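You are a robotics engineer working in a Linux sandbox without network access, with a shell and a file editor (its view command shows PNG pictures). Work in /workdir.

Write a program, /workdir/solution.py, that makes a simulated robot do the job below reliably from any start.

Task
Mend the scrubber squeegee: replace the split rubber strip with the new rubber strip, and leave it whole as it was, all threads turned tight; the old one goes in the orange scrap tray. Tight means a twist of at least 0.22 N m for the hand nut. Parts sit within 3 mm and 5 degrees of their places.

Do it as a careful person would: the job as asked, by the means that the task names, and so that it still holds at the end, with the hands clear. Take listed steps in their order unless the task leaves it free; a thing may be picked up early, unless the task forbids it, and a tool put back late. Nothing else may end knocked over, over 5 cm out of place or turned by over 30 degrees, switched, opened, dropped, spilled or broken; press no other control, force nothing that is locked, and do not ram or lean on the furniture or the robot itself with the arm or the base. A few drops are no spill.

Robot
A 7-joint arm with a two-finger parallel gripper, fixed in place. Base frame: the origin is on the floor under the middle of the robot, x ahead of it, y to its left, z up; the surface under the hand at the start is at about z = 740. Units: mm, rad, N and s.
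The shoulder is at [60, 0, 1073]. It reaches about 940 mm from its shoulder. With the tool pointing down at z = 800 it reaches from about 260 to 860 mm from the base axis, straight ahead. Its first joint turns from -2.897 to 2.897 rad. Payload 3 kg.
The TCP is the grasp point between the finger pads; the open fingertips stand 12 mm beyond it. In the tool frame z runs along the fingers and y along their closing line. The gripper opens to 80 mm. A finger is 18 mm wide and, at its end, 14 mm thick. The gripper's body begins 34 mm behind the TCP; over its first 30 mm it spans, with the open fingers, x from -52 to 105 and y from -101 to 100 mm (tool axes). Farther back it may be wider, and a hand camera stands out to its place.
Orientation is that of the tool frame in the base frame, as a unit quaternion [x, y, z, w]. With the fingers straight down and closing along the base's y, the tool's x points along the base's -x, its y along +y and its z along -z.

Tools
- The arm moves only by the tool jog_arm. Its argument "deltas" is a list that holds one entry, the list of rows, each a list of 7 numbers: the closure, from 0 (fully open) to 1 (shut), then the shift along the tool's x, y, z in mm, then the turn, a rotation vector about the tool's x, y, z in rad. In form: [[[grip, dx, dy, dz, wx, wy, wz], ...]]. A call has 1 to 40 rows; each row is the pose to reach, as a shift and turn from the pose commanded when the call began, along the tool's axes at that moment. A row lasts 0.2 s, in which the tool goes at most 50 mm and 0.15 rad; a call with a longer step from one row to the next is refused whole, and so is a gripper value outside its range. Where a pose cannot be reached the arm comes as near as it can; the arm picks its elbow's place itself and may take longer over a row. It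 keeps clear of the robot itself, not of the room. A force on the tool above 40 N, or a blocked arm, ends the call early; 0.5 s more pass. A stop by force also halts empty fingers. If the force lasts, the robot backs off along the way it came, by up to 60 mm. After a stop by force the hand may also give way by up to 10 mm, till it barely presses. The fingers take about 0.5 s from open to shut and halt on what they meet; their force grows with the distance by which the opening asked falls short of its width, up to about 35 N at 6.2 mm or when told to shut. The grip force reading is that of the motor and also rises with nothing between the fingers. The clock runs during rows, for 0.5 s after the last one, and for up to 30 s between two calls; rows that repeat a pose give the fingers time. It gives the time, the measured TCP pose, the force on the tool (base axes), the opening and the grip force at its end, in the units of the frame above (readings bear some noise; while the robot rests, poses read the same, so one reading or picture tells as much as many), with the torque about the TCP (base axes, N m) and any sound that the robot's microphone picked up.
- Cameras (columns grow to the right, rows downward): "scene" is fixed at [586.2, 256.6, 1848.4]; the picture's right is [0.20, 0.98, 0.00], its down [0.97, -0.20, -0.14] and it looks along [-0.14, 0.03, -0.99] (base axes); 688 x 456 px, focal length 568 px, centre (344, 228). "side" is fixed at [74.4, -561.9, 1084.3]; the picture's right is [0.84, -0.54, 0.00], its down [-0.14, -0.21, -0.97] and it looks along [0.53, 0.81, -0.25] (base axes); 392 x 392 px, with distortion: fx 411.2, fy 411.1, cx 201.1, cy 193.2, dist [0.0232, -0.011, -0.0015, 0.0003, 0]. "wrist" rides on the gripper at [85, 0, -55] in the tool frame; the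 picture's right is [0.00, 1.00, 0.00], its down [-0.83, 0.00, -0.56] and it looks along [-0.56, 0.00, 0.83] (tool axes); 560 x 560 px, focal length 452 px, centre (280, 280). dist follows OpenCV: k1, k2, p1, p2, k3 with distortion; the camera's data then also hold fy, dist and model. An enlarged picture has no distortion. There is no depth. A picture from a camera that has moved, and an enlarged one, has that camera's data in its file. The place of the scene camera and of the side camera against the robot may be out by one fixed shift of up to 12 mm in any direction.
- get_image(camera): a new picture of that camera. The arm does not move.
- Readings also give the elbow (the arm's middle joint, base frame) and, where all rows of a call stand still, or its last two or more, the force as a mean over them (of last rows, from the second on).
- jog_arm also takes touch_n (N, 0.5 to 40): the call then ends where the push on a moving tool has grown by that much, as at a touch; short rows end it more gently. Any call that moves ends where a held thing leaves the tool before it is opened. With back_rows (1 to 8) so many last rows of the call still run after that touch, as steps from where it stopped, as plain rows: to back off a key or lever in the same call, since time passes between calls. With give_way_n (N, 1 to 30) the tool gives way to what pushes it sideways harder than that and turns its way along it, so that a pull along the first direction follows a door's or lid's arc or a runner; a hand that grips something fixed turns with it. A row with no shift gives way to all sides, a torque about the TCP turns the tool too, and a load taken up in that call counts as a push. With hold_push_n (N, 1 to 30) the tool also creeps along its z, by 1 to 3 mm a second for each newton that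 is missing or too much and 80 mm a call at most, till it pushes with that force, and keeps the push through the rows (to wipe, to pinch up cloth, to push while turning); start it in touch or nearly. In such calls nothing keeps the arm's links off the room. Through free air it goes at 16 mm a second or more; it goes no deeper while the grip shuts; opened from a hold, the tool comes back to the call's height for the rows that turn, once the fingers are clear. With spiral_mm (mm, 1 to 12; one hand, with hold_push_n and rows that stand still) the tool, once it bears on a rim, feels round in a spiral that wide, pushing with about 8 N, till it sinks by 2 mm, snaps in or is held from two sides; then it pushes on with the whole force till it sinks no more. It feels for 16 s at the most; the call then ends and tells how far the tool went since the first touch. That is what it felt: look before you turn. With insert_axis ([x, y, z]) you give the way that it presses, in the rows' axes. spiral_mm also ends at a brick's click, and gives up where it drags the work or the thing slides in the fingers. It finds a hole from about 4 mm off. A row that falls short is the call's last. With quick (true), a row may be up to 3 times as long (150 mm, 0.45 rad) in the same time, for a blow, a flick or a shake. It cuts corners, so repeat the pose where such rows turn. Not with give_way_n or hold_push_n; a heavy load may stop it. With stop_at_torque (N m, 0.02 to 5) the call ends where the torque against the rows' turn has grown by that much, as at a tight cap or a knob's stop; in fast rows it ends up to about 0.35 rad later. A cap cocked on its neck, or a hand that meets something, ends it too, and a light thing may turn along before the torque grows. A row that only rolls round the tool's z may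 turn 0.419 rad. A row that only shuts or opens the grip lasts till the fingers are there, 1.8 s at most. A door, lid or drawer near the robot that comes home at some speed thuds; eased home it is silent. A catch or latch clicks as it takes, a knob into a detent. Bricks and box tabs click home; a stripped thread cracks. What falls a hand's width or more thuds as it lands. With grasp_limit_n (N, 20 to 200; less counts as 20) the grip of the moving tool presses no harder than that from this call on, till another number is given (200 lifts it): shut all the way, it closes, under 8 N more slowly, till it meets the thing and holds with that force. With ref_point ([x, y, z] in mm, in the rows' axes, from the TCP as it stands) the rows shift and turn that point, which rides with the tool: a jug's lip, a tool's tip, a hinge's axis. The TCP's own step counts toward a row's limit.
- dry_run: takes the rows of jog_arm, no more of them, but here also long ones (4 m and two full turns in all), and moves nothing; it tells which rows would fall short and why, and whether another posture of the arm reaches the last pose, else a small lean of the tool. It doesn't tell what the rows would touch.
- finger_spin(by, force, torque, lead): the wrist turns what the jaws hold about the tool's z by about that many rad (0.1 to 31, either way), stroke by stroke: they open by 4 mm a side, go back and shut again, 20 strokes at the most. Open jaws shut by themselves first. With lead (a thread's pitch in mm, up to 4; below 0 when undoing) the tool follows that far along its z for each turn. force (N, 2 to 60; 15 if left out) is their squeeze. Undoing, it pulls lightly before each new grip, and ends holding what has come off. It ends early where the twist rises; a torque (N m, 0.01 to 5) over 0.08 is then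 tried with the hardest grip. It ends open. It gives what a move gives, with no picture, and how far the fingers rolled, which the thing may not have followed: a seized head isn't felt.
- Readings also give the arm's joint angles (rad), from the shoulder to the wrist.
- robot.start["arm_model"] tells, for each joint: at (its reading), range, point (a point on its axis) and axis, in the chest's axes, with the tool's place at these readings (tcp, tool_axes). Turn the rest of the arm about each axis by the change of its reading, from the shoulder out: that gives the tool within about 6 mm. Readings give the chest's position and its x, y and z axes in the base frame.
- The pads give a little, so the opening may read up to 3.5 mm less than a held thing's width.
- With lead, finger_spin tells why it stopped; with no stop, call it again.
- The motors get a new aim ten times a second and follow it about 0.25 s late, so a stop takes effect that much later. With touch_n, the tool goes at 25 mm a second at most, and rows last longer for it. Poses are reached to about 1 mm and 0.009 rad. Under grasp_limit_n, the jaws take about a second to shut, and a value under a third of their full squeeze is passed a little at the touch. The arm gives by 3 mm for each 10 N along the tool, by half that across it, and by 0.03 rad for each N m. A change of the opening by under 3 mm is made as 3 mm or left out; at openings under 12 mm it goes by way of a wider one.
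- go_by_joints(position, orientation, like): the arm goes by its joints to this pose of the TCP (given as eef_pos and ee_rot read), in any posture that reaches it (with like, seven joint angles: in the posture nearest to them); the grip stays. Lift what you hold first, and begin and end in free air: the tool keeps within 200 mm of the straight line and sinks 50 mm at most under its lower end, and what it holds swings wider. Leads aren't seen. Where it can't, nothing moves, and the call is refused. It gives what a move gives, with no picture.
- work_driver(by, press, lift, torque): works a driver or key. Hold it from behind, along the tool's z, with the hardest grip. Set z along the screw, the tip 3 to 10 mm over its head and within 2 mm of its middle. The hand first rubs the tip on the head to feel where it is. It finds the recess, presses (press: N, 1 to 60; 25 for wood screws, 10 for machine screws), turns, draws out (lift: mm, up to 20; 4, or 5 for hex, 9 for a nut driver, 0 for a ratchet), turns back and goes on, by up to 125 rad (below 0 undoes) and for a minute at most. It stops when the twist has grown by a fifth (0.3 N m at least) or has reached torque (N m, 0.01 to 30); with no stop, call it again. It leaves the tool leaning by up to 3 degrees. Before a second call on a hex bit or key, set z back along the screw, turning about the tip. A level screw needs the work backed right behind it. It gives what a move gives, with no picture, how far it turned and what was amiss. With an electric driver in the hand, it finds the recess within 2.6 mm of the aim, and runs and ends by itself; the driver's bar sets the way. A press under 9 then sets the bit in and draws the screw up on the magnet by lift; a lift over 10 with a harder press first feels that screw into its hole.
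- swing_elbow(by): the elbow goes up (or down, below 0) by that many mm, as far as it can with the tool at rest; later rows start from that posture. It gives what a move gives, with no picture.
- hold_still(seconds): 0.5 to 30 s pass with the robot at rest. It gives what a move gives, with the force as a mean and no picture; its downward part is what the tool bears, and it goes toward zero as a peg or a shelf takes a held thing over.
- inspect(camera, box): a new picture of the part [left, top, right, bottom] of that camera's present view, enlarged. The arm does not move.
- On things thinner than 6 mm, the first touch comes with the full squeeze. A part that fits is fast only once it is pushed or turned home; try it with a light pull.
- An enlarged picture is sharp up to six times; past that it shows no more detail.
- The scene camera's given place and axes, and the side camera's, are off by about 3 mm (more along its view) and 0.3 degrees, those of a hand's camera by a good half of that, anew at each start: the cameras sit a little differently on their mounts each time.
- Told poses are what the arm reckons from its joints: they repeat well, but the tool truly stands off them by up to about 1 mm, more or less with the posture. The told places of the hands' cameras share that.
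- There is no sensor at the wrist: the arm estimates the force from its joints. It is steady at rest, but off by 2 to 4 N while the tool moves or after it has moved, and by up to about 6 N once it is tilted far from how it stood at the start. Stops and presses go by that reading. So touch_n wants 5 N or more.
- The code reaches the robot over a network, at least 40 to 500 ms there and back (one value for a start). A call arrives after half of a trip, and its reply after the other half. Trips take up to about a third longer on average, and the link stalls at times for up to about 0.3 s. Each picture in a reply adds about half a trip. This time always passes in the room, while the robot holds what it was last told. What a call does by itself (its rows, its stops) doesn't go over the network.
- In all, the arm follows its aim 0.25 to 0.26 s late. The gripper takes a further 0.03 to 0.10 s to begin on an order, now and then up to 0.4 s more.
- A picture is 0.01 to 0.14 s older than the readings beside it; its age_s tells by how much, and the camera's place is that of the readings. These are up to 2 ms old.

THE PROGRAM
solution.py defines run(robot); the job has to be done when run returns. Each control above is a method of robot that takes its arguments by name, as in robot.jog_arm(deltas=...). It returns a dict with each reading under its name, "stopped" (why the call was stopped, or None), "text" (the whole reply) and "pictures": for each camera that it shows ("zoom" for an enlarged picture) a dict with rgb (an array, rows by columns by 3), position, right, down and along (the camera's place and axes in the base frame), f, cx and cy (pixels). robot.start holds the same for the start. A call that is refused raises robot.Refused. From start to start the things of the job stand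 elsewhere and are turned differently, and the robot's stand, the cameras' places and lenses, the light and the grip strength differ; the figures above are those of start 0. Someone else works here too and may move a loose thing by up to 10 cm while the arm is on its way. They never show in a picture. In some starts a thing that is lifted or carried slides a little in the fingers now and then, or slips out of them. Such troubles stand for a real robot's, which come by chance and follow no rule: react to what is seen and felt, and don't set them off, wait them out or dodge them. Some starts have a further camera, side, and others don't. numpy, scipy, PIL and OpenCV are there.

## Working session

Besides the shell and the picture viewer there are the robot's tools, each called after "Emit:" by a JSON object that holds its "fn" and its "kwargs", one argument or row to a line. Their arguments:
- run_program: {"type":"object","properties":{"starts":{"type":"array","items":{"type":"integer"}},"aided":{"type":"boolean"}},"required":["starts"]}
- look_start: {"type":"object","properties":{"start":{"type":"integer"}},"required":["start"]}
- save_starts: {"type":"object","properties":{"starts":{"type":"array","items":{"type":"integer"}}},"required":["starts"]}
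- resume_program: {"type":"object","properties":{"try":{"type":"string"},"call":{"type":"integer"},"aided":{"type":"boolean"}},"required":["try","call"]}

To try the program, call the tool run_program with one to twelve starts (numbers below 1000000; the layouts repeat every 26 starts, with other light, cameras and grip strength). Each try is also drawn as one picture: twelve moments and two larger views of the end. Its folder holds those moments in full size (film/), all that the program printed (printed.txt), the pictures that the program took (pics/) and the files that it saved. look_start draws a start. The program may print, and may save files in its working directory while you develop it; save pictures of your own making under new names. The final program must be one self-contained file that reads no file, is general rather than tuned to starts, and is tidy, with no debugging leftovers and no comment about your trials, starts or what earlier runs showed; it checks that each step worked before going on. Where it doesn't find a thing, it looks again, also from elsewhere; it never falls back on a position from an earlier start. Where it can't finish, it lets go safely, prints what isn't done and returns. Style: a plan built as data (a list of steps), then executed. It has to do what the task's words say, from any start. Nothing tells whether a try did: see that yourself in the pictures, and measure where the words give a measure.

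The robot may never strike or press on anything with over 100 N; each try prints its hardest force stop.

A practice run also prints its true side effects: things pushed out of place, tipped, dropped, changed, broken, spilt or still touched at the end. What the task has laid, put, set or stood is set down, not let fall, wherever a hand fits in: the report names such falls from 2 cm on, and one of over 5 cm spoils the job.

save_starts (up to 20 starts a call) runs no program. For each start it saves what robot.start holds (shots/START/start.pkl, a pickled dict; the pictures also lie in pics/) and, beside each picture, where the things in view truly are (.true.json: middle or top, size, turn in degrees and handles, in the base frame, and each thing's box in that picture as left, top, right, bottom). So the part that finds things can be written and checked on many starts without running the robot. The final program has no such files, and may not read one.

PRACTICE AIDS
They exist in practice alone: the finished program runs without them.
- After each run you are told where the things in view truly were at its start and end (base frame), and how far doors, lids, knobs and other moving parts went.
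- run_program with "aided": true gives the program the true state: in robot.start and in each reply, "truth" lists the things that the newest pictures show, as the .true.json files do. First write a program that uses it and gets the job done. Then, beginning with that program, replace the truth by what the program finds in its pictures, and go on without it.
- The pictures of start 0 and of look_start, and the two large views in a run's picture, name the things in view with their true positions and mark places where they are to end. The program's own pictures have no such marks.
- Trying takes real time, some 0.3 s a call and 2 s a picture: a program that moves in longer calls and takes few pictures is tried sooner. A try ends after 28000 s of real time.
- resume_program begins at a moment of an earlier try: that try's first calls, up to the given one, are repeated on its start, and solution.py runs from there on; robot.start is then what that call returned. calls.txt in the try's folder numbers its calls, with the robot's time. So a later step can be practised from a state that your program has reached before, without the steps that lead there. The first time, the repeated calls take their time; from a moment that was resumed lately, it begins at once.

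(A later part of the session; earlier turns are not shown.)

View /workdir/view/sheet0.png

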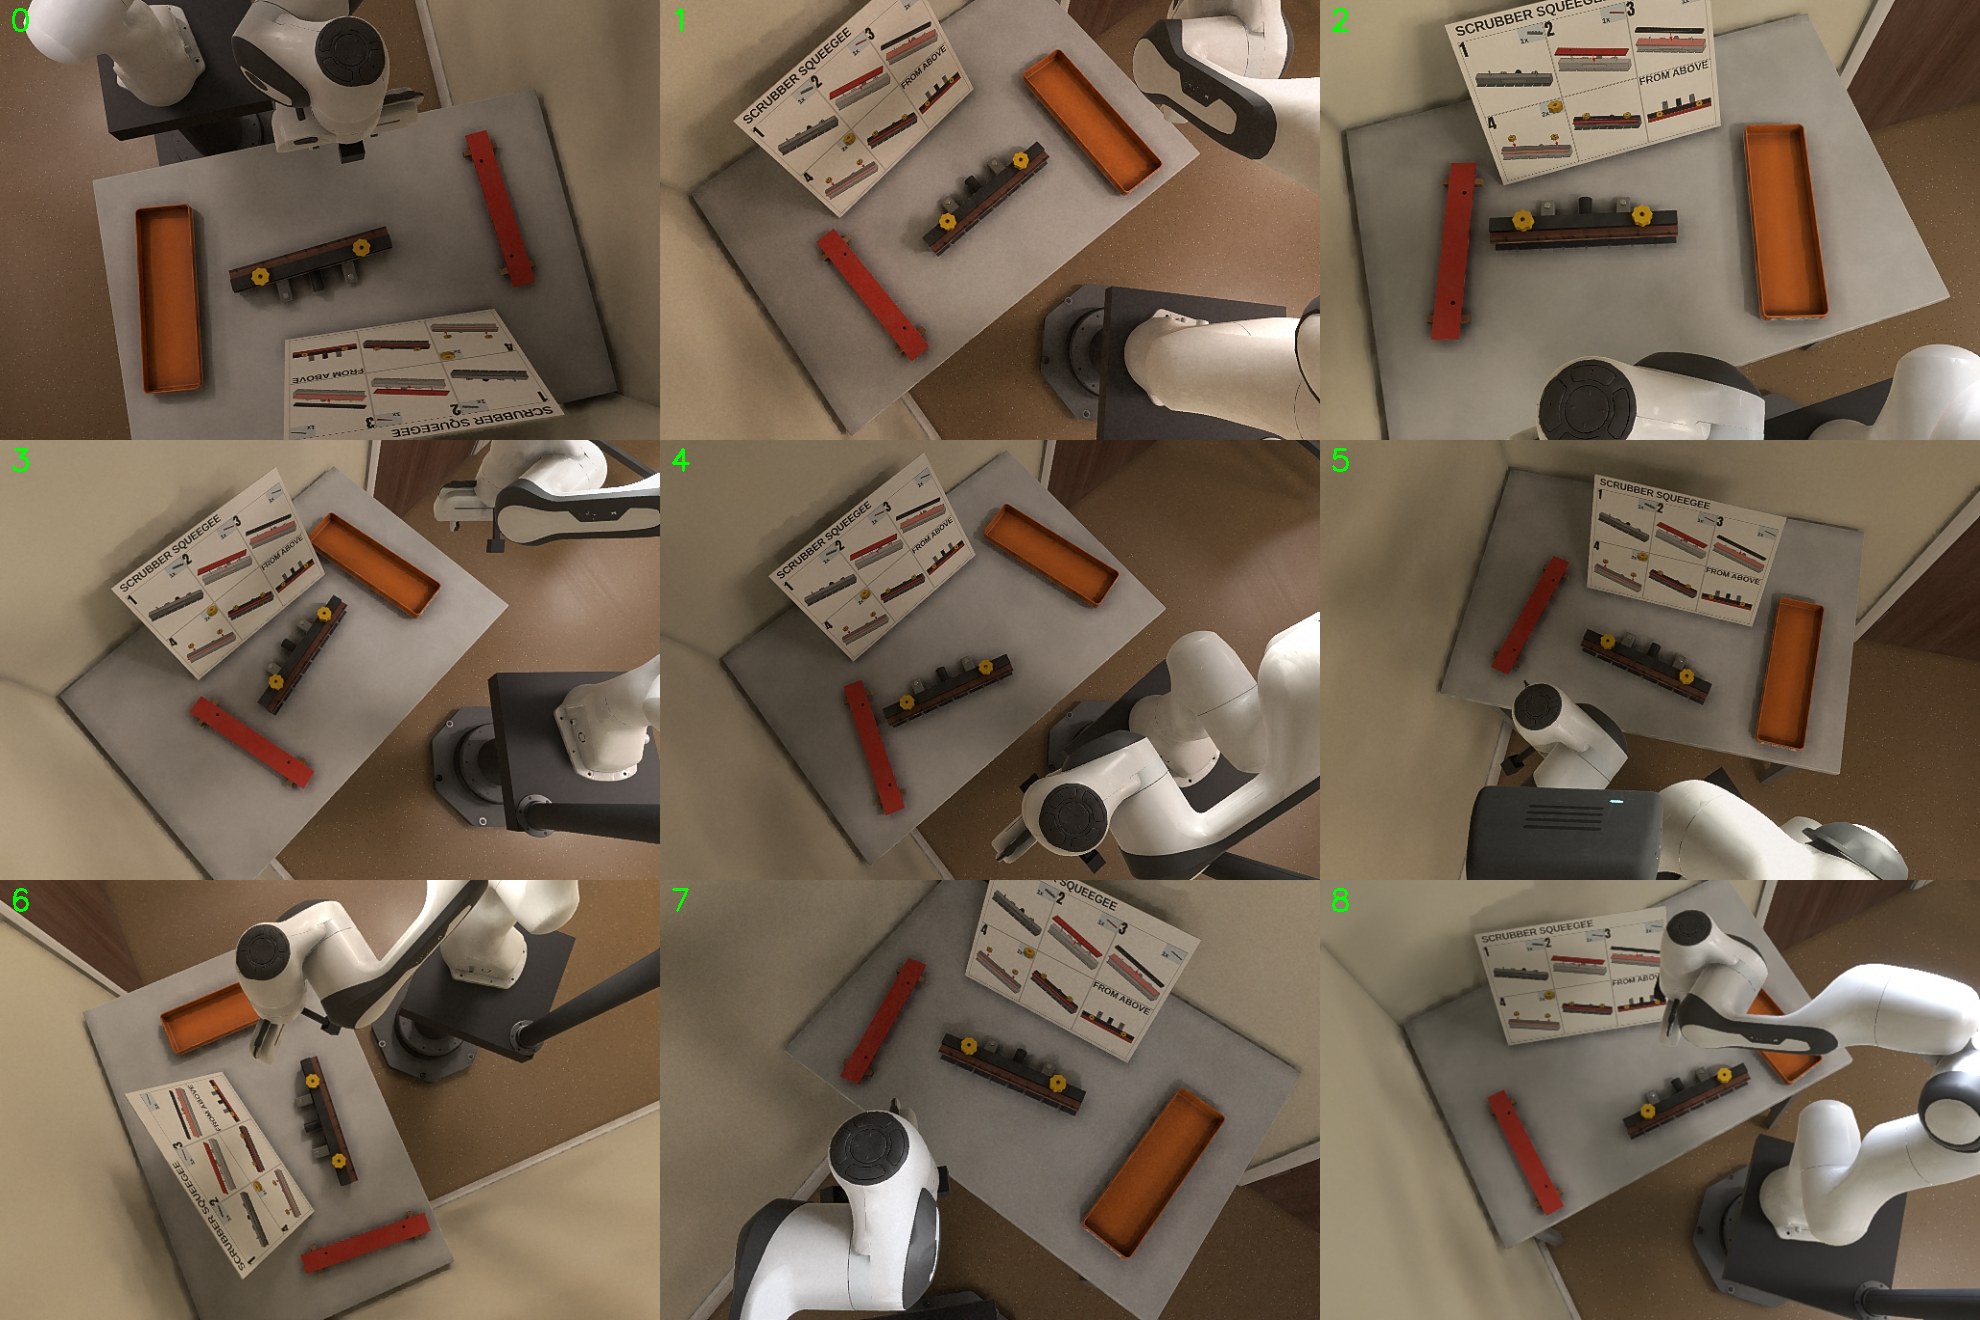

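View /workdir/view/sheet1.png

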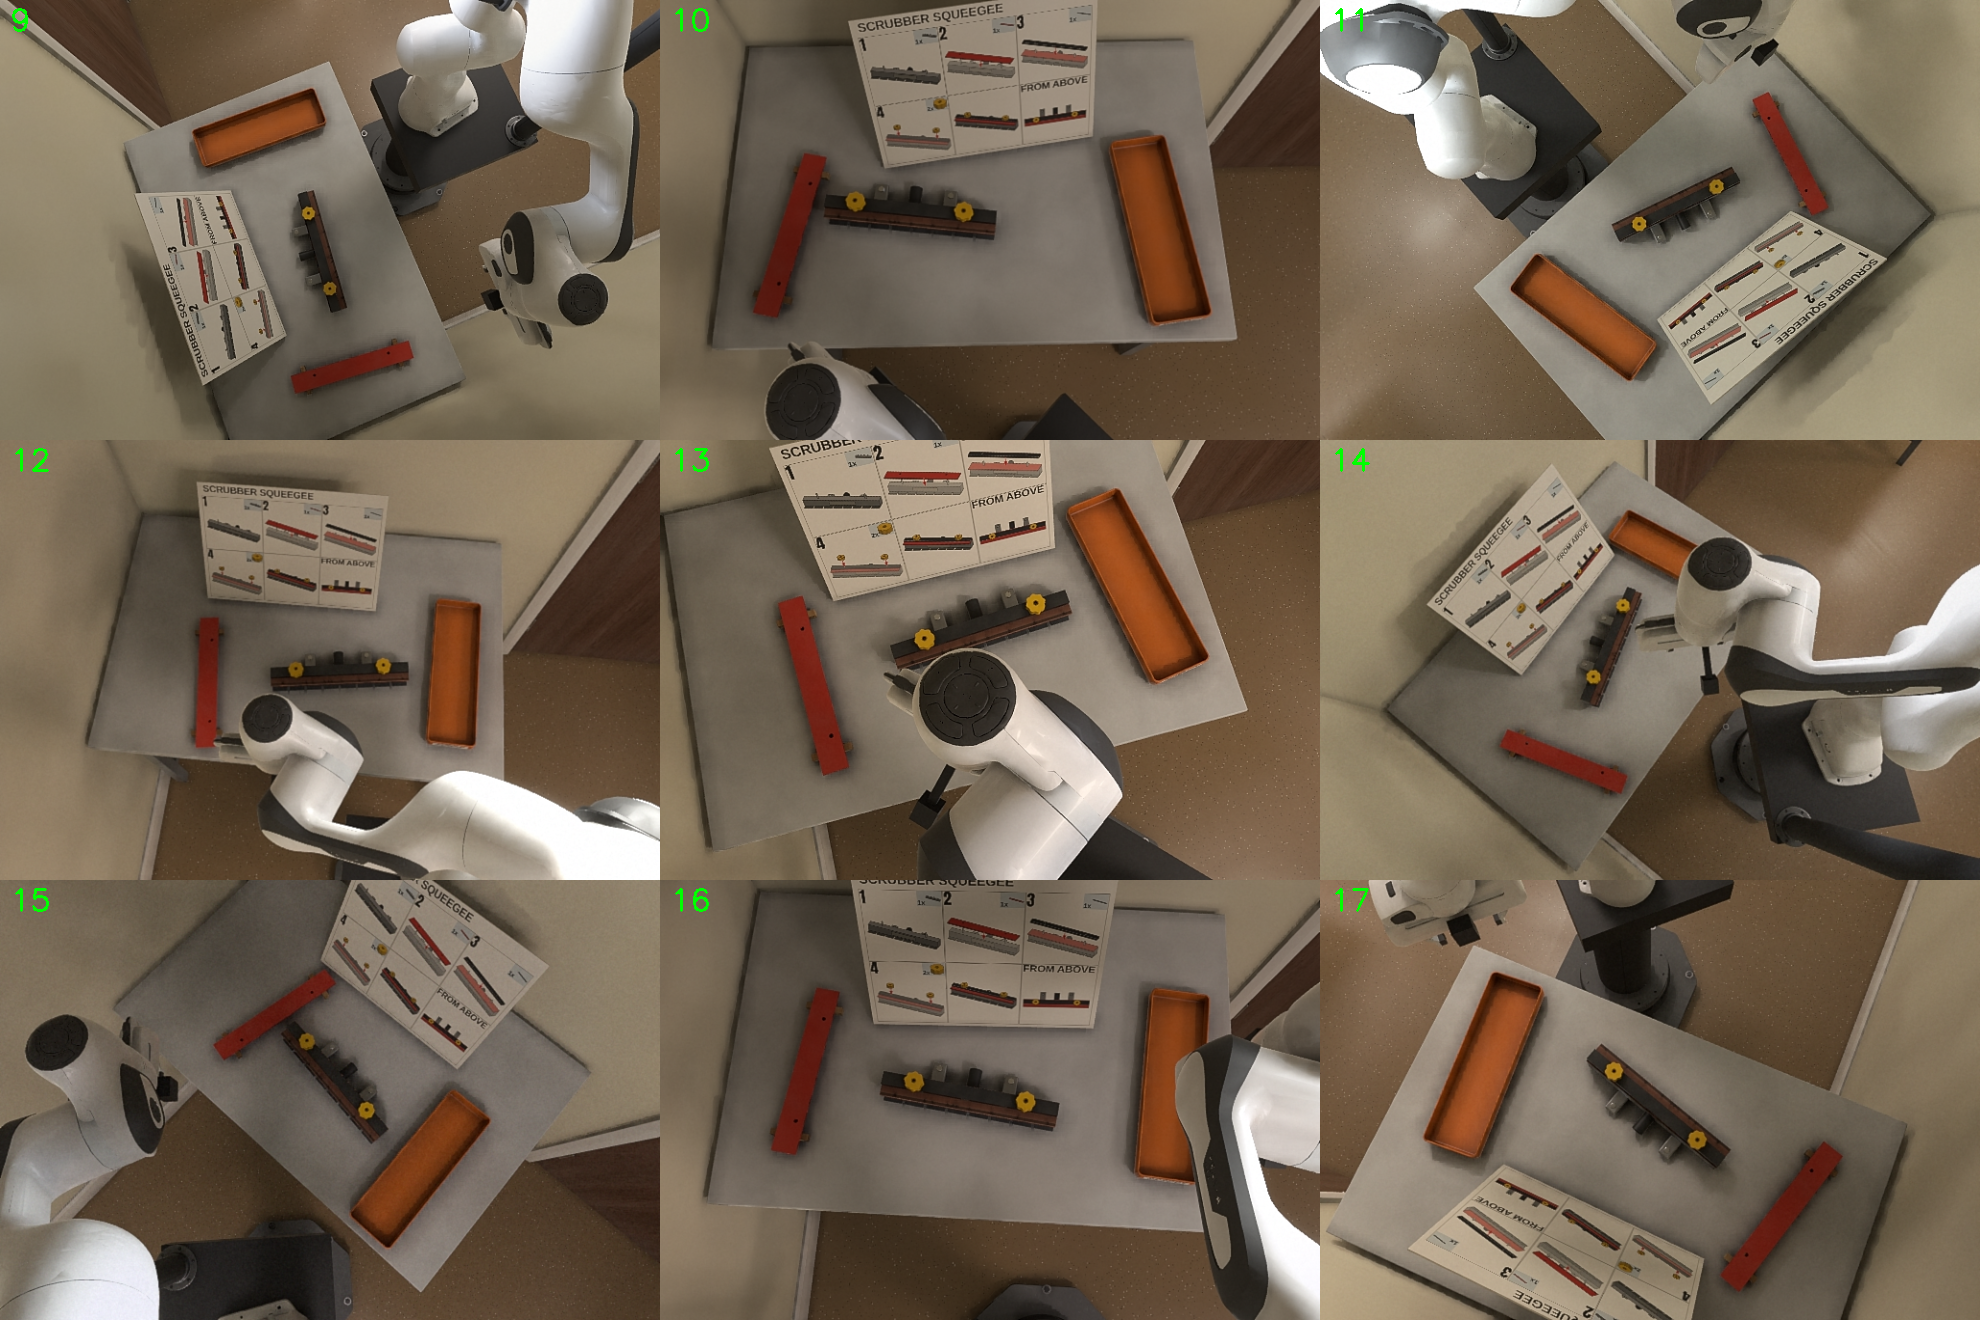

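View /workdir/view/sheet2.png

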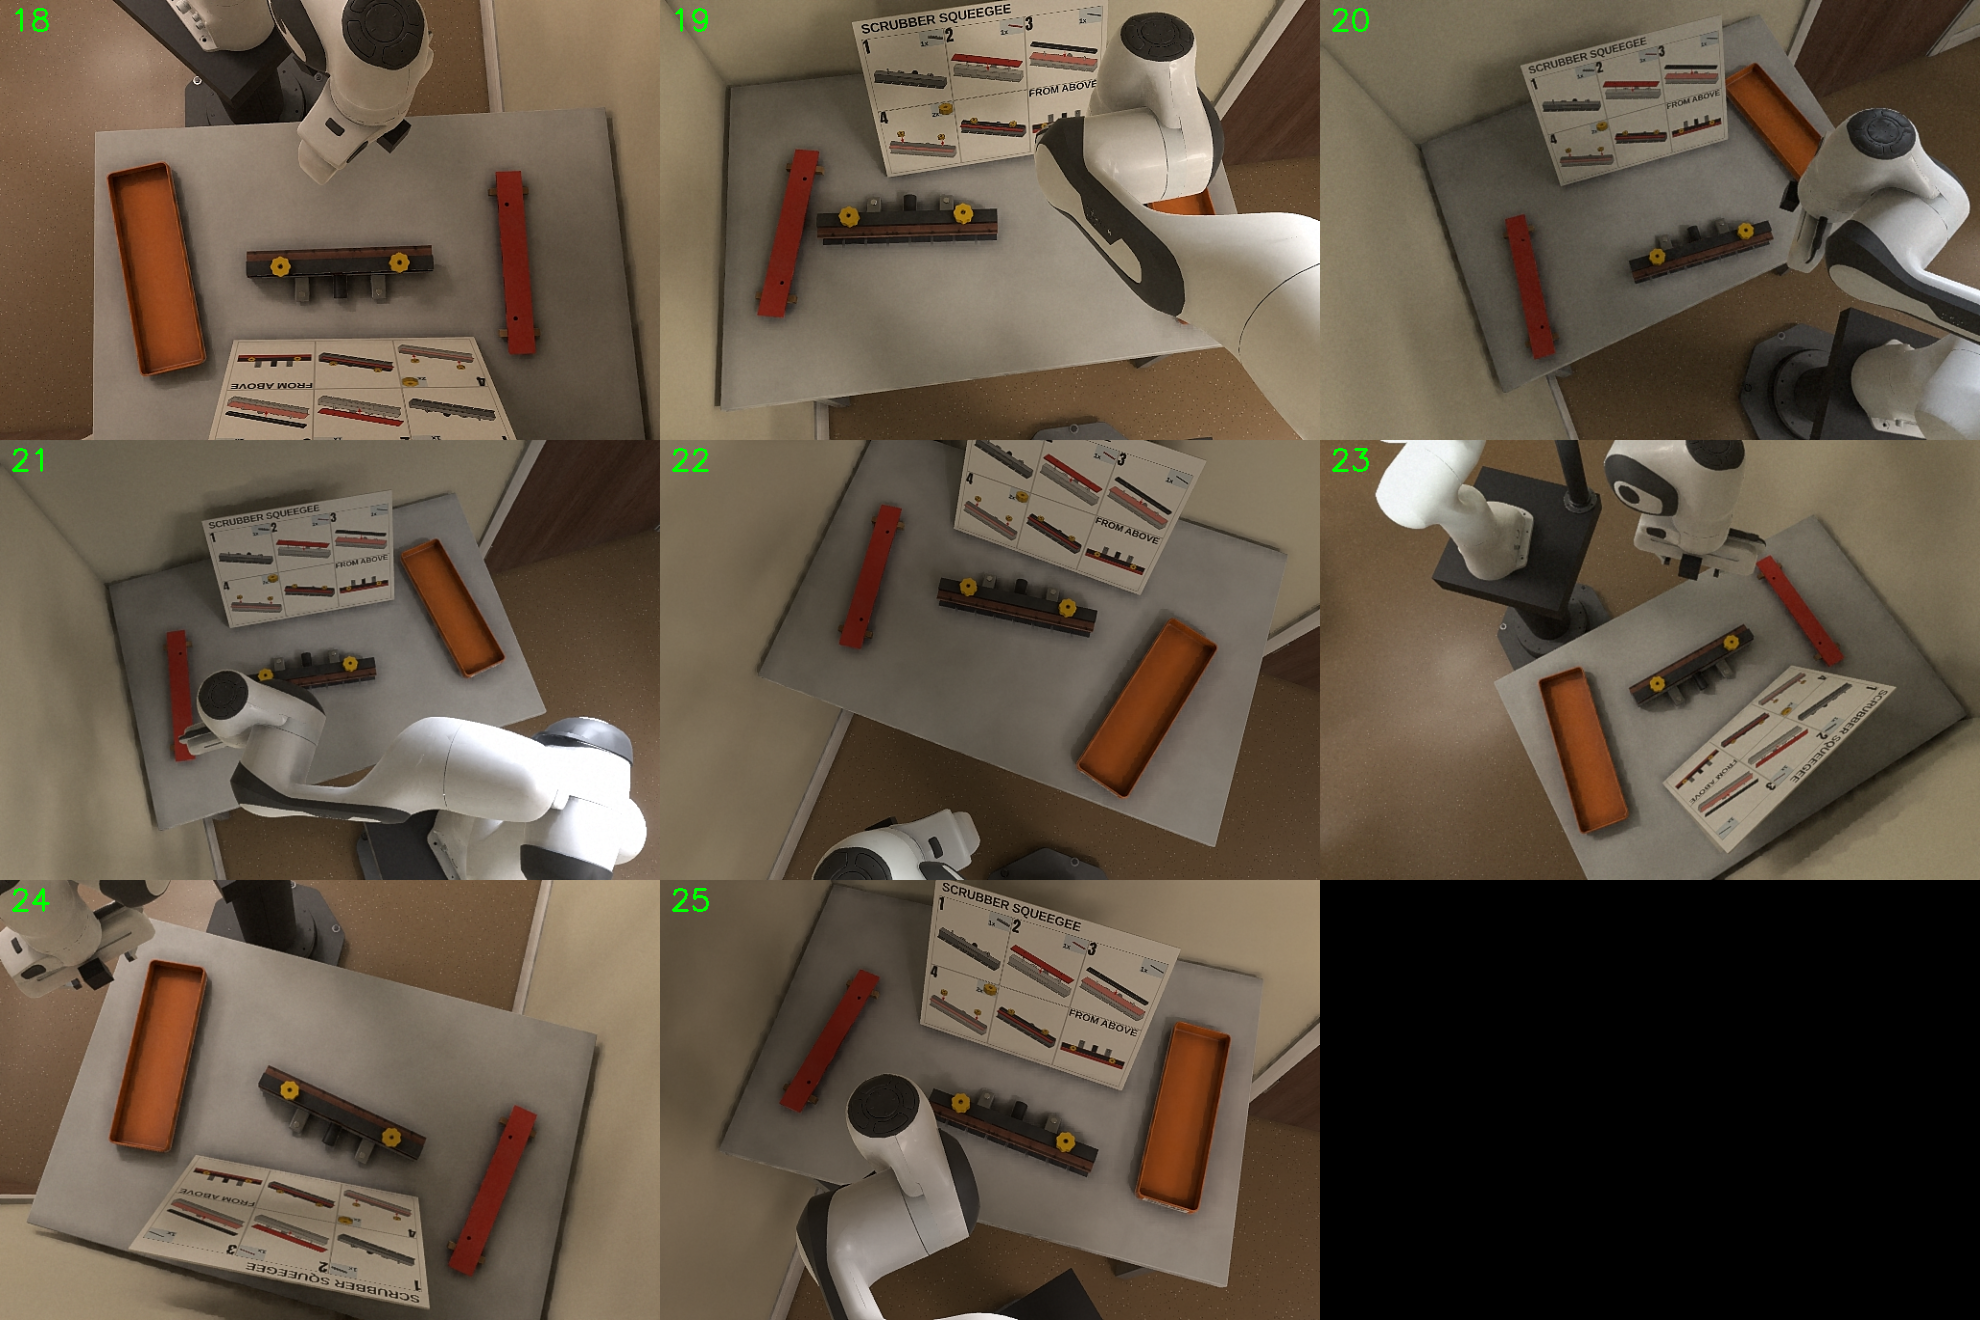

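```bash
mkdir -p /workdir/dev; cd /workdir; cat > dev/base0.py <<'EOF'
import numpy as np, cv2, pickle, time
from scipy.spatial.transform import Rotation as Rot

def down(psi):
    c, s = np.cos(psi), np.sin(psi)
    return np.array([[c, s, 0], [s, -c, 0], [0, 0, -1.0]])

class Arm:
    def __init__(self, robot):
        self.robot = robot
        self.r = robot.start
        self.grip = 0.0
        self.n = 0
    @property
    def p(self): return np.array(self.r['eef_pos'], float)
    @property
    def R(self): return Rot.from_quat(self.r['ee_rot']).as_matrix()
    def call(self, name, **kw):
        t=time.time()
        r = getattr(self.robot, name)(**kw)
        if 'eef_pos' in r: self.r = r
        print('>>', name, {k: v for k, v in kw.items() if k != 'deltas'}, 'pics', list(r.get('pictures', {})), 'real %.1f' % (time.time()-t))
        print('   ', r['text'].replace('\n', ' | '))
        return r
    def rows(self, p, R, step=40, rstep=0.12, grip=None):
        if grip is not None: self.grip = grip
        d = self.R.T @ (np.array(p, float) - self.p)
        w = Rot.from_matrix(self.R.T @ R).as_rotvec()
        n = int(max(1, np.ceil(np.linalg.norm(d) / step), np.ceil(np.linalg.norm(w) / rstep)))
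        return [[self.grip, *(d * k / n), *(w * k / n)] for k in range(1, n + 1)]
    def move(self, p, R=None, step=40, rstep=0.12, grip=None, **kw):
        R = self.R if R is None else R
        rows = self.rows(p, R, step, rstep, grip)
        while len(rows) > 40:
            self.call('jog_arm', deltas=[[list(map(float, r)) for r in rows[:40]]], **kw)
            rows = self.rows(p, R, step, rstep, grip)
        return self.call('jog_arm', deltas=[[list(map(float, r)) for r in rows]], **kw)
    def setgrip(self, g, n=1, **kw):
        self.grip = g
        return self.call('jog_arm', deltas=[[[g, 0, 0, 0, 0, 0, 0]] * n], **kw)
    def save(self, name, r):
        pickle.dump(r, open(name + '.pkl', 'wb'))

def thing(r, name):
    return [t for t in r['truth'] if t['name'] == name] if isinstance(r['truth'], list) else [t for t in r['truth']['things'] if t['name'] == name]
EOF
cat > dev/exp1.py <<'EOF'
def run(robot):
    a = Arm(robot)
    print(robot.start['truth'])
    print([m for m in dir(robot) if not m.startswith('_')])
    sq = thing(robot.start, 'clamp bar')[0]
    c = np.array(sq['centre']); yaw = np.radians(sq['yaw'])
    u = np.array([np.cos(yaw), np.sin(yaw), 0]); v = np.array([-np.sin(yaw), np.cos(yaw), 0]); z = np.array([0, 0, 1.0])
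    r = a.move(c + 160 * z - 60 * v, down(yaw - np.pi / 2))
    print(r.keys())
    r = a.call('get_image', camera='wrist')
    print(r.keys())
    r = a.call('inspect', camera='wrist', box=[180, 180, 380, 380])
    print({k: (x.shape if k == 'rgb' else x) for k, x in r['pictures']['zoom'].items()})
    r = a.move(c + 50 * z - 10 * v, down(yaw - np.pi / 2))
    r = a.move(c + 50 * z - 10 * v + 100 * u, down(yaw - np.pi / 2))
    r = a.move(c + 60 * z + 170 * u, down(yaw))
    r = a.move(c + 60 * z + 60 * u, down(yaw))
    r = a.move(c + 100 * z + 20 * u, down(yaw))
    r = a.move(c + 50 * z - 60 * u, down(yaw))
    r = a.call('inspect', camera='side', box=[120, 180, 240, 280])
    r = a.call('inspect', camera='scene', box=[230, 210, 420, 330])
    r = a.call('inspect', camera='scene', box=[290, 310, 600, 456])
    ns = thing(robot.start, 'new rubber strip')[0]
    c2 = np.array(ns['centre']); yaw2 = np.radians(ns['yaw'])
    a.move(a.p + 80 * z)
    r = a.move(c2 + 180 * z, down(yaw2))
    r = a.move(c2 + 60 * z + 60 * np.array([np.cos(yaw2), np.sin(yaw2), 0]), down(yaw2))
    r = a.move(c2 + 60 * z - 150 * np.array([np.cos(yaw2), np.sin(yaw2), 0]), down(yaw2))
    print(r['truth'])
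EOF
cat dev/base0.py dev/exp1.py > solution.py
```

```text
(no output)
```

Emit:
{"fn": "run_program", "kwargs": {
  "starts": [0],
  "aided": true
}}

```text
start 0: the program ran to its end; ended at 26 s after 16 calls; force stops 0; side effects: none; picture: runs/003_start0/film.png
truly, at the start (base frame, mm): scrubber squeegee middle [533.0, 234.0, 771.0], turned -86.0 degrees; new rubber strip middle [486.0, 626.0, 756.0], turned -177.0 degrees; clamp bar middle [519.0, 233.0, 786.0], turned -86.0 degrees; hand nut middle [512.0, 332.0, 799.0], turned -86.0 degrees; hand nut middle [526.0, 133.0, 799.0], turned -86.0 degrees; split rubber strip middle [511.0, 232.0, 778.0], turned -86.0 degrees; orange scrap tray top [524.0, -58.0, 744.0], turned -96.0 degrees
truly, at the end (base frame, mm): scrubber squeegee middle [533.0, 234.0, 771.0], turned -86.0 degrees; new rubber strip middle [486.0, 626.0, 756.0], turned -177.0 degrees; clamp bar middle [519.0, 233.0, 786.0], turned -86.0 degrees; hand nut middle [512.0, 332.0, 799.0], turned -86.0 degrees; hand nut middle [526.0, 133.0, 799.0], turned -86.0 degrees; split rubber strip middle [511.0, 232.0, 778.0], turned -86.0 degrees; orange scrap tray top [524.0, -58.0, 744.0], turned -96.0 degrees; strip rest middle [486.0, 626.0, 747.0], turned -177.0 degrees; squeegee leaflet middle [763.0, 353.0, 873.0], turned -94.0 degrees
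 about the tool's z of: [1.222, -4.887] | chest position: [-0.1, 0.0, 1073.0] | chest axes: [[1.0, 0.0, 0.0], [0.0, 1.0, 0.0], [0.0, 0.0, 1.0]]
>> jog_arm {} pics [] real 0.3
    clock: 22.8 | eef_pos: [426.3, 622.6, 815.5] | ee_rot: [-0.027, 1.0, -0.002, 0.001] | contact_force: [-0.4, -1.3, 0.7] | ft_torque: [0.12, -0.09, -0.11] | grip_width: 80.0 | grasp_force: 0.0 | joint angles: [1.049, 0.859, -0.012, 1.44, 0.009, 0.845, 0.981] | elbow: [207.0, 254.0, 1216.9] | joints allow a turn about the tool's z of: [1.396, -5.061] | chest position: [-0.1, 0.1, 1073.0] | chest axes: [[1.0, 0.0001, 0.0], [-0.0001, 1.0, -0.0001], [0.0, 0.0001, 1.0]]
>> jog_arm {} pics [] real 0.6
    clock: 25.6 | eef_pos: [563.6, 628.7, 816.1] | ee_rot: [-0.027, 1.0, -0.001, 0.001] | contact_force: [0.0, -0.6, 0.7] | ft_torque: [0.09, -0.04, 0.04] | grip_width: 80.0 | grasp_force: 0.1 | joint angles: [0.901, 1.372, -0.017, 0.49, 0.014, 1.279, 0.84] | elbow: [264.1, 255.0, 1054.9] | out of reach, approached as far as the arm can: row 5 (row 5: the arm is stretched; short by 36.0 mm and 0.0 rad) | joints allow a turn about the tool's z of: [1.222, -4.538] | chest position: [-0.1, 0.0, 1073.0] | chest axes: [[1.0, 0.0, 0.0], [0.0, 1.0, 0.0], [0.0, 0.0, 1.0]]
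[{'name': 'scrubber squeegee', 'centre': [533.0, 234.0, 771.0], 'size': [320.0, 88.0, 62.0], 'yaw': -86.0, 'tilt': 0, 'foot_top_z': [740.0, 802.0]}, {'name': 'new rubber strip', 'centre': [486.0, 626.0, 756.0], 'size': [320.0, 45.0, 5.0], 'yaw': -177.0, 'tilt': 0, 'foot_top_z': [754.0, 759.0]}, {'name': 'clamp bar', 'centre': [519.0, 233.0, 786.0], 'size': [320.0, 24.0, 10.0], 'yaw': -86.0, 'tilt': 0, 'foot_top_z': [781.0, 791.0]}, {'name': 'hand nut', 'centre': [512.0, 332.0, 799.0], 'size': [34.0, 34.0, 17.0], 'yaw': -86.0, 'tilt': 0, 'foot_top_z': [791.0, 808.0]}, {'name': 'hand nut', 'centre': [526.0, 133.0, 799.0], 'size': [34.0, 34.0, 17.0], 'yaw': -86.0, 'tilt': 0, 'foot_top_z': [791.0, 808.0]}, {'name': 'split rubber strip', 'centre': [511.0, 232.0, 778.0], 'size': [320.0, 45.0, 5.0], 'yaw': -86.0, 'tilt': 0, 'foot_top_z': [776.0, 781.0]}, {'name': 'orange scrap tray', 'top': [524.0, -58.0, 744.0], 'size': [102.0, 352.0], 'yaw': -96.0}, {'name': 'strip rest', 'centre': [486.0, 626.0, 747.0], 'size': [262.0, 70.0, 14.0], 'yaw': -177.0, 'tilt': 0, 'foot_top_z': [740.0, 754.0]}, {'name': 'squeegee leaflet', 'centre': [763.0, 353.0, 873.0], 'size': [420.0, 193.0, 265.0], 'yaw': -94.0, 'tilt': 0, 'foot_top_z': [740.0, 1005.0]}]
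```

```bash
cd /workdir; ls -R runs/003_start0; cat runs/003_start0/printed.txt | cut -c1-700; cat runs/003_start0/calls.txt
```

```text
runs/003_start0:
calls.txt
film
film.png
pics
printed.txt
solution.py

runs/003_start0/film:
00_0s.png
01_0s.png
02_6s.png
03_6s.png
04_11s.png
05_11s.png
06_17s.png
07_17s.png
08_23s.png
09_23s.png
10_26s.png
11_26s.png

runs/003_start0/pics:
000_scene.json
000_scene.png
000_side.json
000_side.png
000_wrist.json
000_wrist.png
002_wrist.json
002_wrist.png
003_zoom.json
003_zoom.png
012_zoom.json
012_zoom.png
013_zoom.json
013_zoom.png
014_zoom.json
014_zoom.png
[{'name': 'scrubber squeegee', 'centre': [533.0, 234.0, 771.0], 'size': [320.0, 88.0, 62.0], 'yaw': -86.0, 'tilt': 0, 'foot_top_z': [740.0, 802.0]}, {'name': 'new rubber strip', 'centre': [486.0, 626.0, 756.0], 'size': [320.0, 45.0, 5.0], 'yaw': -177.0, 'tilt': 0, 'foot_top_z': [754.0, 759.0]}, {'name': 'clamp bar', 'centre': [519.0, 233.0, 786.0], 'size': [320.0, 24.0, 10.0], 'yaw': -86.0, 'tilt': 0, 'foot_top_z': [781.0, 791.0]}, {'name': 'hand nut', 'centre': [512.0, 332.0, 799.0], 'size': [34.0, 34.0, 17.0], 'yaw': -86.0, 'tilt': 0, 'foot_top_z': [791.0, 808.0]}, {'name': 'hand nut', 'centre': [526.0, 133.0, 799.0], 'size': [34.0, 34.0, 17.0], 'yaw': -86.0, 'tilt': 0, 'foot_top_z': [791.
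['Refused', 'start']
>> jog_arm {} pics [] real 0.4
    clock: 1.9 | eef_pos: [459.0, 228.6, 945.8] | ee_rot: [-0.034, 0.999, 0.0, -0.002] | contact_force: [-1.3, -0.5, 1.9] | ft_torque: [0.13, -0.19, -0.16] | grip_width: 80.0 | grasp_force: 0.2 | joint angles: [0.682, -0.065, -0.164, 2.505, -0.014, 0.705, 0.463] | elbow: [116.0, 27.9, 1394.0] | joints allow a turn about the tool's z of: [1.571, -4.014] | chest position: [-0.1, 0.0, 1073.0] | chest axes: [[1.0, -0.0001, 0.0], [0.0001, 1.0, 0.0], [0.0, 0.0, 1.0]]
dict_keys(['stopped', 'text', 'clock', 'eef_pos', 'ee_rot', 'contact_force', 'ft_torque', 'grip_width', 'grasp_force', 'joint angles', 'elbow', "joints allow a turn about the tool's z of", 'chest position', 'chest axes', 'truth', 'pictures'])
>> get_image {'camera': 'wrist'} pics ['wrist'] real 0.4
    taken
dict_keys(['stopped', 'text', 'taken', 'truth', 'pictures'])
>> inspect {'camera': 'wrist', 'box': [180, 180, 380, 380]} pics ['zoom'] real 0.4
    2.80 times; it has an f, cx and cy of its own
{'position': array([ 375. ,  223.1, 1001.3]), 'right': array([-6.910e-02,  9.976e-01, -7.000e-04]), 'down': array([0.8266, 0.0577, 0.5597]), 'along': array([ 0.5585,  0.0381, -0.8287]), 'f': 1265.0, 'cx': 280.0, 'cy': 280.0, 'age_s': 0.039, 'rgb': (560, 560, 3)}
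>> jog_arm {} pics [] real 0.3
    clock: 4.5 | eef_pos: [509.8, 232.2, 836.6] | ee_rot: [-0.034, 0.999, 0.0, -0.001] | contact_force: [-0.4, -1.0, 1.2] | ft_torque: [-0.08, -0.19, -0.15] | grip_width: 80.0 | grasp_force: 0.1 | joint angles: [0.63, 0.305, -0.143, 2.374, 0.098, 0.469, 0.339] | elbow: [207.0, 92.1, 1350.1] | joints allow a turn about the tool's z of: [2.443, -4.712] | chest position: [-0.1, 0.0, 1073.0] | chest axes: [[1.0, 0.0, 0.0], [0.0, 1.0, 0.0], [0.0, 0.0, 1.0]]
>> jog_arm {} pics [] real 0.3
    clock: 6.0 | eef_pos: [516.3, 132.4, 836.4] | ee_rot: [-0.036, 0.999, 0.001, 0.004] | contact_force: [-0.6, 0.3, 2.2] | ft_torque: [-0.14, -0.03, 0.21] | grip_width: 80.0 | grasp_force: 0.1 | joint angles: [0.483, 0.243, -0.185, 2.485, 0.11, 0.41, 0.134] | elbow: [204.1, 59.0, 1360.0] | joints allow a turn about the tool's z of: [2.618, -4.538] | chest position: [-0.1, 0.0, 1073.0] | chest axes: [[1.0, 0.0, 0.0], [0.0, 1.0, 0.0], [0.0, 0.0, 1.0]]
>> jog_arm {} pics [] real 0.7
    clock: 9.7 | eef_pos: [530.9, 63.7, 845.2] | ee_rot: [0.733, -0.68, 0.0, 0.001] | contact_force: [-2.0, -0.3, 0.6] | ft_torque: [0.22, -0.23, -0.18] | grip_width: 80.0 | grasp_force: 0.1 | joint angles: [0.105, 0.216, 0.028, 2.484, -0.017, 0.443, -1.497] | elbow: [206.9, 18.1, 1364.0] | joints allow a turn about the tool's z of: [4.363, -2.269] | chest position: [-0.2, 0.0, 1073.0] | chest axes: [[1.0, 0.0, 0.0001], [0.0, 1.0, 0.0], [-0.0001, 0.0, 1.0]]
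>> jog_arm {} pics [] real 0.3
    clock: 11.1 | eef_pos: [523.2, 173.7, 846.1] | ee_rot: [0.73, -0.684, 0.002, 0.002] | contact_force: [-1.3, -0.9, 1.0] | ft_torque: [0.23, -0.24, -0.02] | grip_width: 80.0 | grasp_force: 0.0 | joint angles: [0.318, 0.255, 0.038, 2.416, -0.033, 0.473, -1.25] | elbow: [210.0, 53.2, 1357.9] | joints allow a turn about the tool's z of: [4.014, -3.142] | chest position: [-0.1, 0.0, 1073.0] | chest axes: [[1.0, 0.0, 0.0], [0.0, 1.0, -0.0001], [0.0, 0.0001, 1.0]]
>> jog_arm {} pics [] real 0.3
    clock: 12.3 | eef_pos: [520.6, 212.6, 886.9] | ee_rot: [0.73, -0.684, -0.001, -0.002] | contact_force: [-1.0, -0.8, 0.2] | ft_torque: [0.31, -0.28, -0.08] | grip_width: 80.0 | grasp_force: 0.0 | joint angles: [0.354, 0.183, 0.075, 2.377, -0.019, 0.579, -1.19] | elbow: [188.0, 53.8, 1369.1] | joints allow a turn about the tool's z of: [3.316, -3.142] | chest position: [-0.1, 0.0, 1073.0] | chest axes: [[1.0, 0.0, 0.0], [0.0, 1.0, 0.0], [0.0, 0.0, 1.0]]
>> jog_arm {} pics [] real 0.3
    clock: 13.8 | eef_pos: [514.4, 292.6, 835.6] | ee_rot: [0.732, -0.681, -0.001, 0.0] | contact_force: [-0.4, -1.5, 0.7] | ft_torque: [0.13, -0.01, -0.05] | grip_width: 80.0 | grasp_force: 0.0 | joint angles: [0.461, 0.377, 0.105, 2.255, -0.075, 0.513, -1.019] | elbow: [228.9, 93.0, 1337.0] | joints allow a turn about the tool's z of: [3.84, -3.316] | chest position: [-0.1, 0.0, 1073.0] | chest axes: [[1.0, 0.0, 0.0], [0.0, 1.0, 0.0], [0.0, 0.0, 1.0]]
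>> inspect {'camera': 'side', 'box': [120, 180, 240, 280]} pics ['zoom'] real 0.3
    3.27 times; it has an f, cx and cy of its own
>> inspect {'camera': 'scene', 'box': [230, 210, 420, 330]} pics ['zoom'] real 0.4
    3.62 times; it has an f, cx and cy of its own
>> inspect {'camera': 'scene', 'box': [290, 310, 600, 456]} pics ['zoom'] real 0.4
    2.22 times; it has an f, cx and cy of its own
>> jog_arm {} pics [] real 0.3
    clock: 16.6 | eef_pos: [513.8, 292.7, 915.8] | ee_rot: [0.733, -0.681, -0.001, -0.002] | contact_force: [-0.6, -0.8, 0.3] | ft_torque: [0.16, -0.2, 0.02] | grip_width: 80.0 | grasp_force: 0.1 | joint angles: [0.436, 0.201, 0.134, 2.253, -0.037, 0.686, -1.045] | elbow: [185.0, 71.0, 1365.9] | joints allow a turn about the tool's z of: [3.142, -2.618] | chest position: [0.0, 0.0, 1073.0] | chest axes: [[1.0, 0.0, -0.0001], [0.0, 1.0, 0.0], [0.0001, 0.0, 1.0]]
>> jog_arm {} pics [] real 0.7
    clock: 21.0 | eef_pos: [487.0, 625.9, 935.8] | ee_rot: [-0.027, 1.0, 0.0, -0.003] | contact_force: [-0.6, -0.7, 0.0] | ft_torque: [0.16, -0.02, -0.02] | grip_width: 80.0 | grasp_force: 0.1 | joint angles: [0.986, 0.819, -0.023, 1.183, 0.023, 1.143, 0.906] | elbow: [219.9, 238.0, 1229.0] | joints allow a turn about the tool's z of: [1.222, -4.887] | chest position: [-0.1, 0.0, 1073.0] | chest axes: [[1.0, 0.0, 0.0], [0.0, 1.0, 0.0], [0.0, 0.0, 1.0]]
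>> jog_arm {} pics [] real 0.3
    clock: 22.8 | eef_pos: [426.3, 622.6, 815.5] | ee_rot: [-0.027, 1.0, -0.002, 0.001] | contact_force: [-0.4, -1.3, 0.7] | ft_torque: [0.12, -0.09, -0.11] | grip_width: 80.0 | grasp_force: 0.0 | joint angles: [1.049, 0.859, -0.012, 1.44, 0.009, 0.845, 0.981] | elbow: [207.0, 254.0, 1216.9] | joints allow a turn about the tool's z of: [1.396, -5.061] | chest position: [-0.1, 0.1, 1073.0] | chest axes: [[1.0, 0.0001, 0.0], [-0.0001, 1.0, -0.0001], [0.0, 0.0001, 1.0]]
>> jog_arm {} pics [] real 0.6
    clock: 25.6 | eef_pos: [563.6, 628.7, 816.1] | ee_rot: [-0.027, 1.0, -0.001, 0.001] | contact_force: [0.0, -0.6, 0.7] | ft_torque: [0.09, -0.04, 0.04] | grip_width: 80.0 | grasp_force: 0.1 | joint angles: [0.901, 1.372, -0.017, 0.49, 0.014, 1.279, 0.84] | elbow: [264.1, 255.0, 1054.9] | out of reach, approached as far as the arm can: row 5 (row 5: the arm is stretched; short by 36.0 mm and 0.0 rad) | joints allow a turn about the tool's z of: [1.222, -4.538] | chest position: [-0.1, 0.0, 1073.0] | chest axes: [[1.0, 0.0, 0.0], [0.0, 1.0, 0.0], [0.0, 0.0, 1.0]]
[{'name': 'scrubber squeegee', 'centre': [533.0, 234.0, 771.0], 'size': [320.0, 88.0, 62.0], 'yaw': -86.0, 'tilt': 0, 'foot_top_z': [740.0, 802.0]}, {'name': 'new rubber strip', 'centre': [486.0, 626.0, 756.0], 'size': [320.0, 45.0, 5.0], 'yaw': -177.0, 'tilt': 0, 'foot_top_z': [754.0, 759.0]}, {'name': 'clamp bar', 'centre': [519.0, 233.0, 786.0], 'size': [320.0, 24.0, 10.0], 'yaw': -86.0, 'tilt': 0, 'foot_top_z': [781.0, 791.0]}, {'name': 'hand nut', 'centre': [512.0, 332.0, 799.0], 'size': [34.0, 34.0, 17.0], 'yaw': -86.0, 'tilt': 0, 'foot_top_z': [791.0, 808.0]}, {'name': 'hand nut', 'centre': [526.0, 133.0, 799.0], 'size': [34.0, 34.0, 17.0], 'yaw': -86.0, 'tilt': 0, 'foot_top_z': [791.
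1 1.9 s jog_arm
2 2.2 s get_image
3 2.7 s inspect
4 4.5 s jog_arm
5 6.0 s jog_arm
6 9.7 s jog_arm
7 11.1 s jog_arm
8 12.3 s jog_arm
9 13.8 s jog_arm
10 14.1 s inspect
11 14.6 s inspect
12 15.1 s inspect
13 16.6 s jog_arm
14 21.0 s jog_arm
15 22.8 s jog_arm
16 25.6 s jog_arm
```

View /workdir/runs/003_start0/film.png

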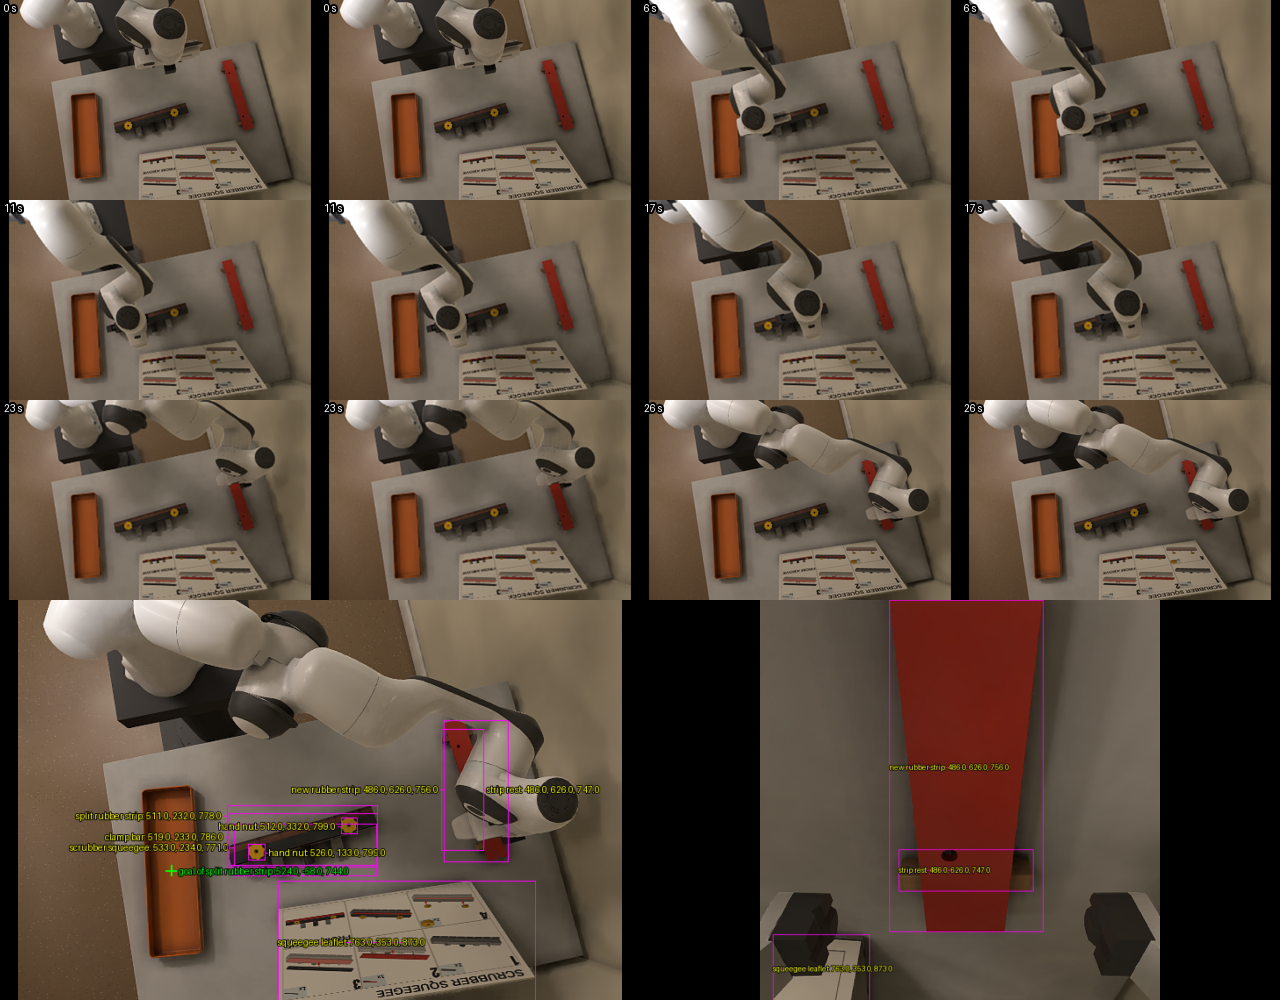

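```bash
cd /workdir; cat > dev/mont.py <<'EOF'
import sys, cv2, numpy as np, os
def mont(files, out, cols=3, size=560):
    ims=[]
    for f in files:
        im=cv2.imread(f) if isinstance(f,str) else f
        s=size/max(im.shape[:2]); im=cv2.resize(im,None,fx=s,fy=s,interpolation=cv2.INTER_AREA if s<1 else cv2.INTER_CUBIC)
        c=np.zeros((size,size,3),np.uint8); c[:im.shape[0],:im.shape[1]]=im[:size,:size]
        if isinstance(f,str): cv2.putText(c,os.path.basename(f)[:-4],(4,16),0,0.5,(0,255,0),1)
        ims.append(c)
    cols=min(cols,len(ims))
    while len(ims)%cols: ims.append(ims[0]*0)
    cv2.imwrite(out,np.vstack([np.hstack(ims[i:i+cols]) for i in range(0,len(ims),cols)]))
if __name__=='__main__':
    mont(sys.argv[3:],'/workdir/view/m.png',int(sys.argv[1]),int(sys.argv[2]))
EOF
python3 dev/mont.py 3 620 runs/003_start0/pics/{002_wrist,003_zoom,012_zoom,013_zoom,014_zoom}.png
python3 - <<'EOF'
import re
s=open('/workdir/dev/exp1.py').read()
s=re.sub(r"(    r = a.move\(.*\))\n", r"\1; a.call('get_image', camera='wrist')\n", s)
s=s.replace("    print(robot.start['truth'])\n","").replace("    print(r['truth'])\n","")
s=re.sub(r".*inspect.*\n","",s)
s=re.sub(r".*zoom.*\n","",s)
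s=s.replace("    r = a.call('get_image', camera='wrist')\n","")
open('/workdir/dev/exp1.py','w').write(s)
EOF
cat dev/base0.py dev/exp1.py > solution.py
```

```text
(no output)
```

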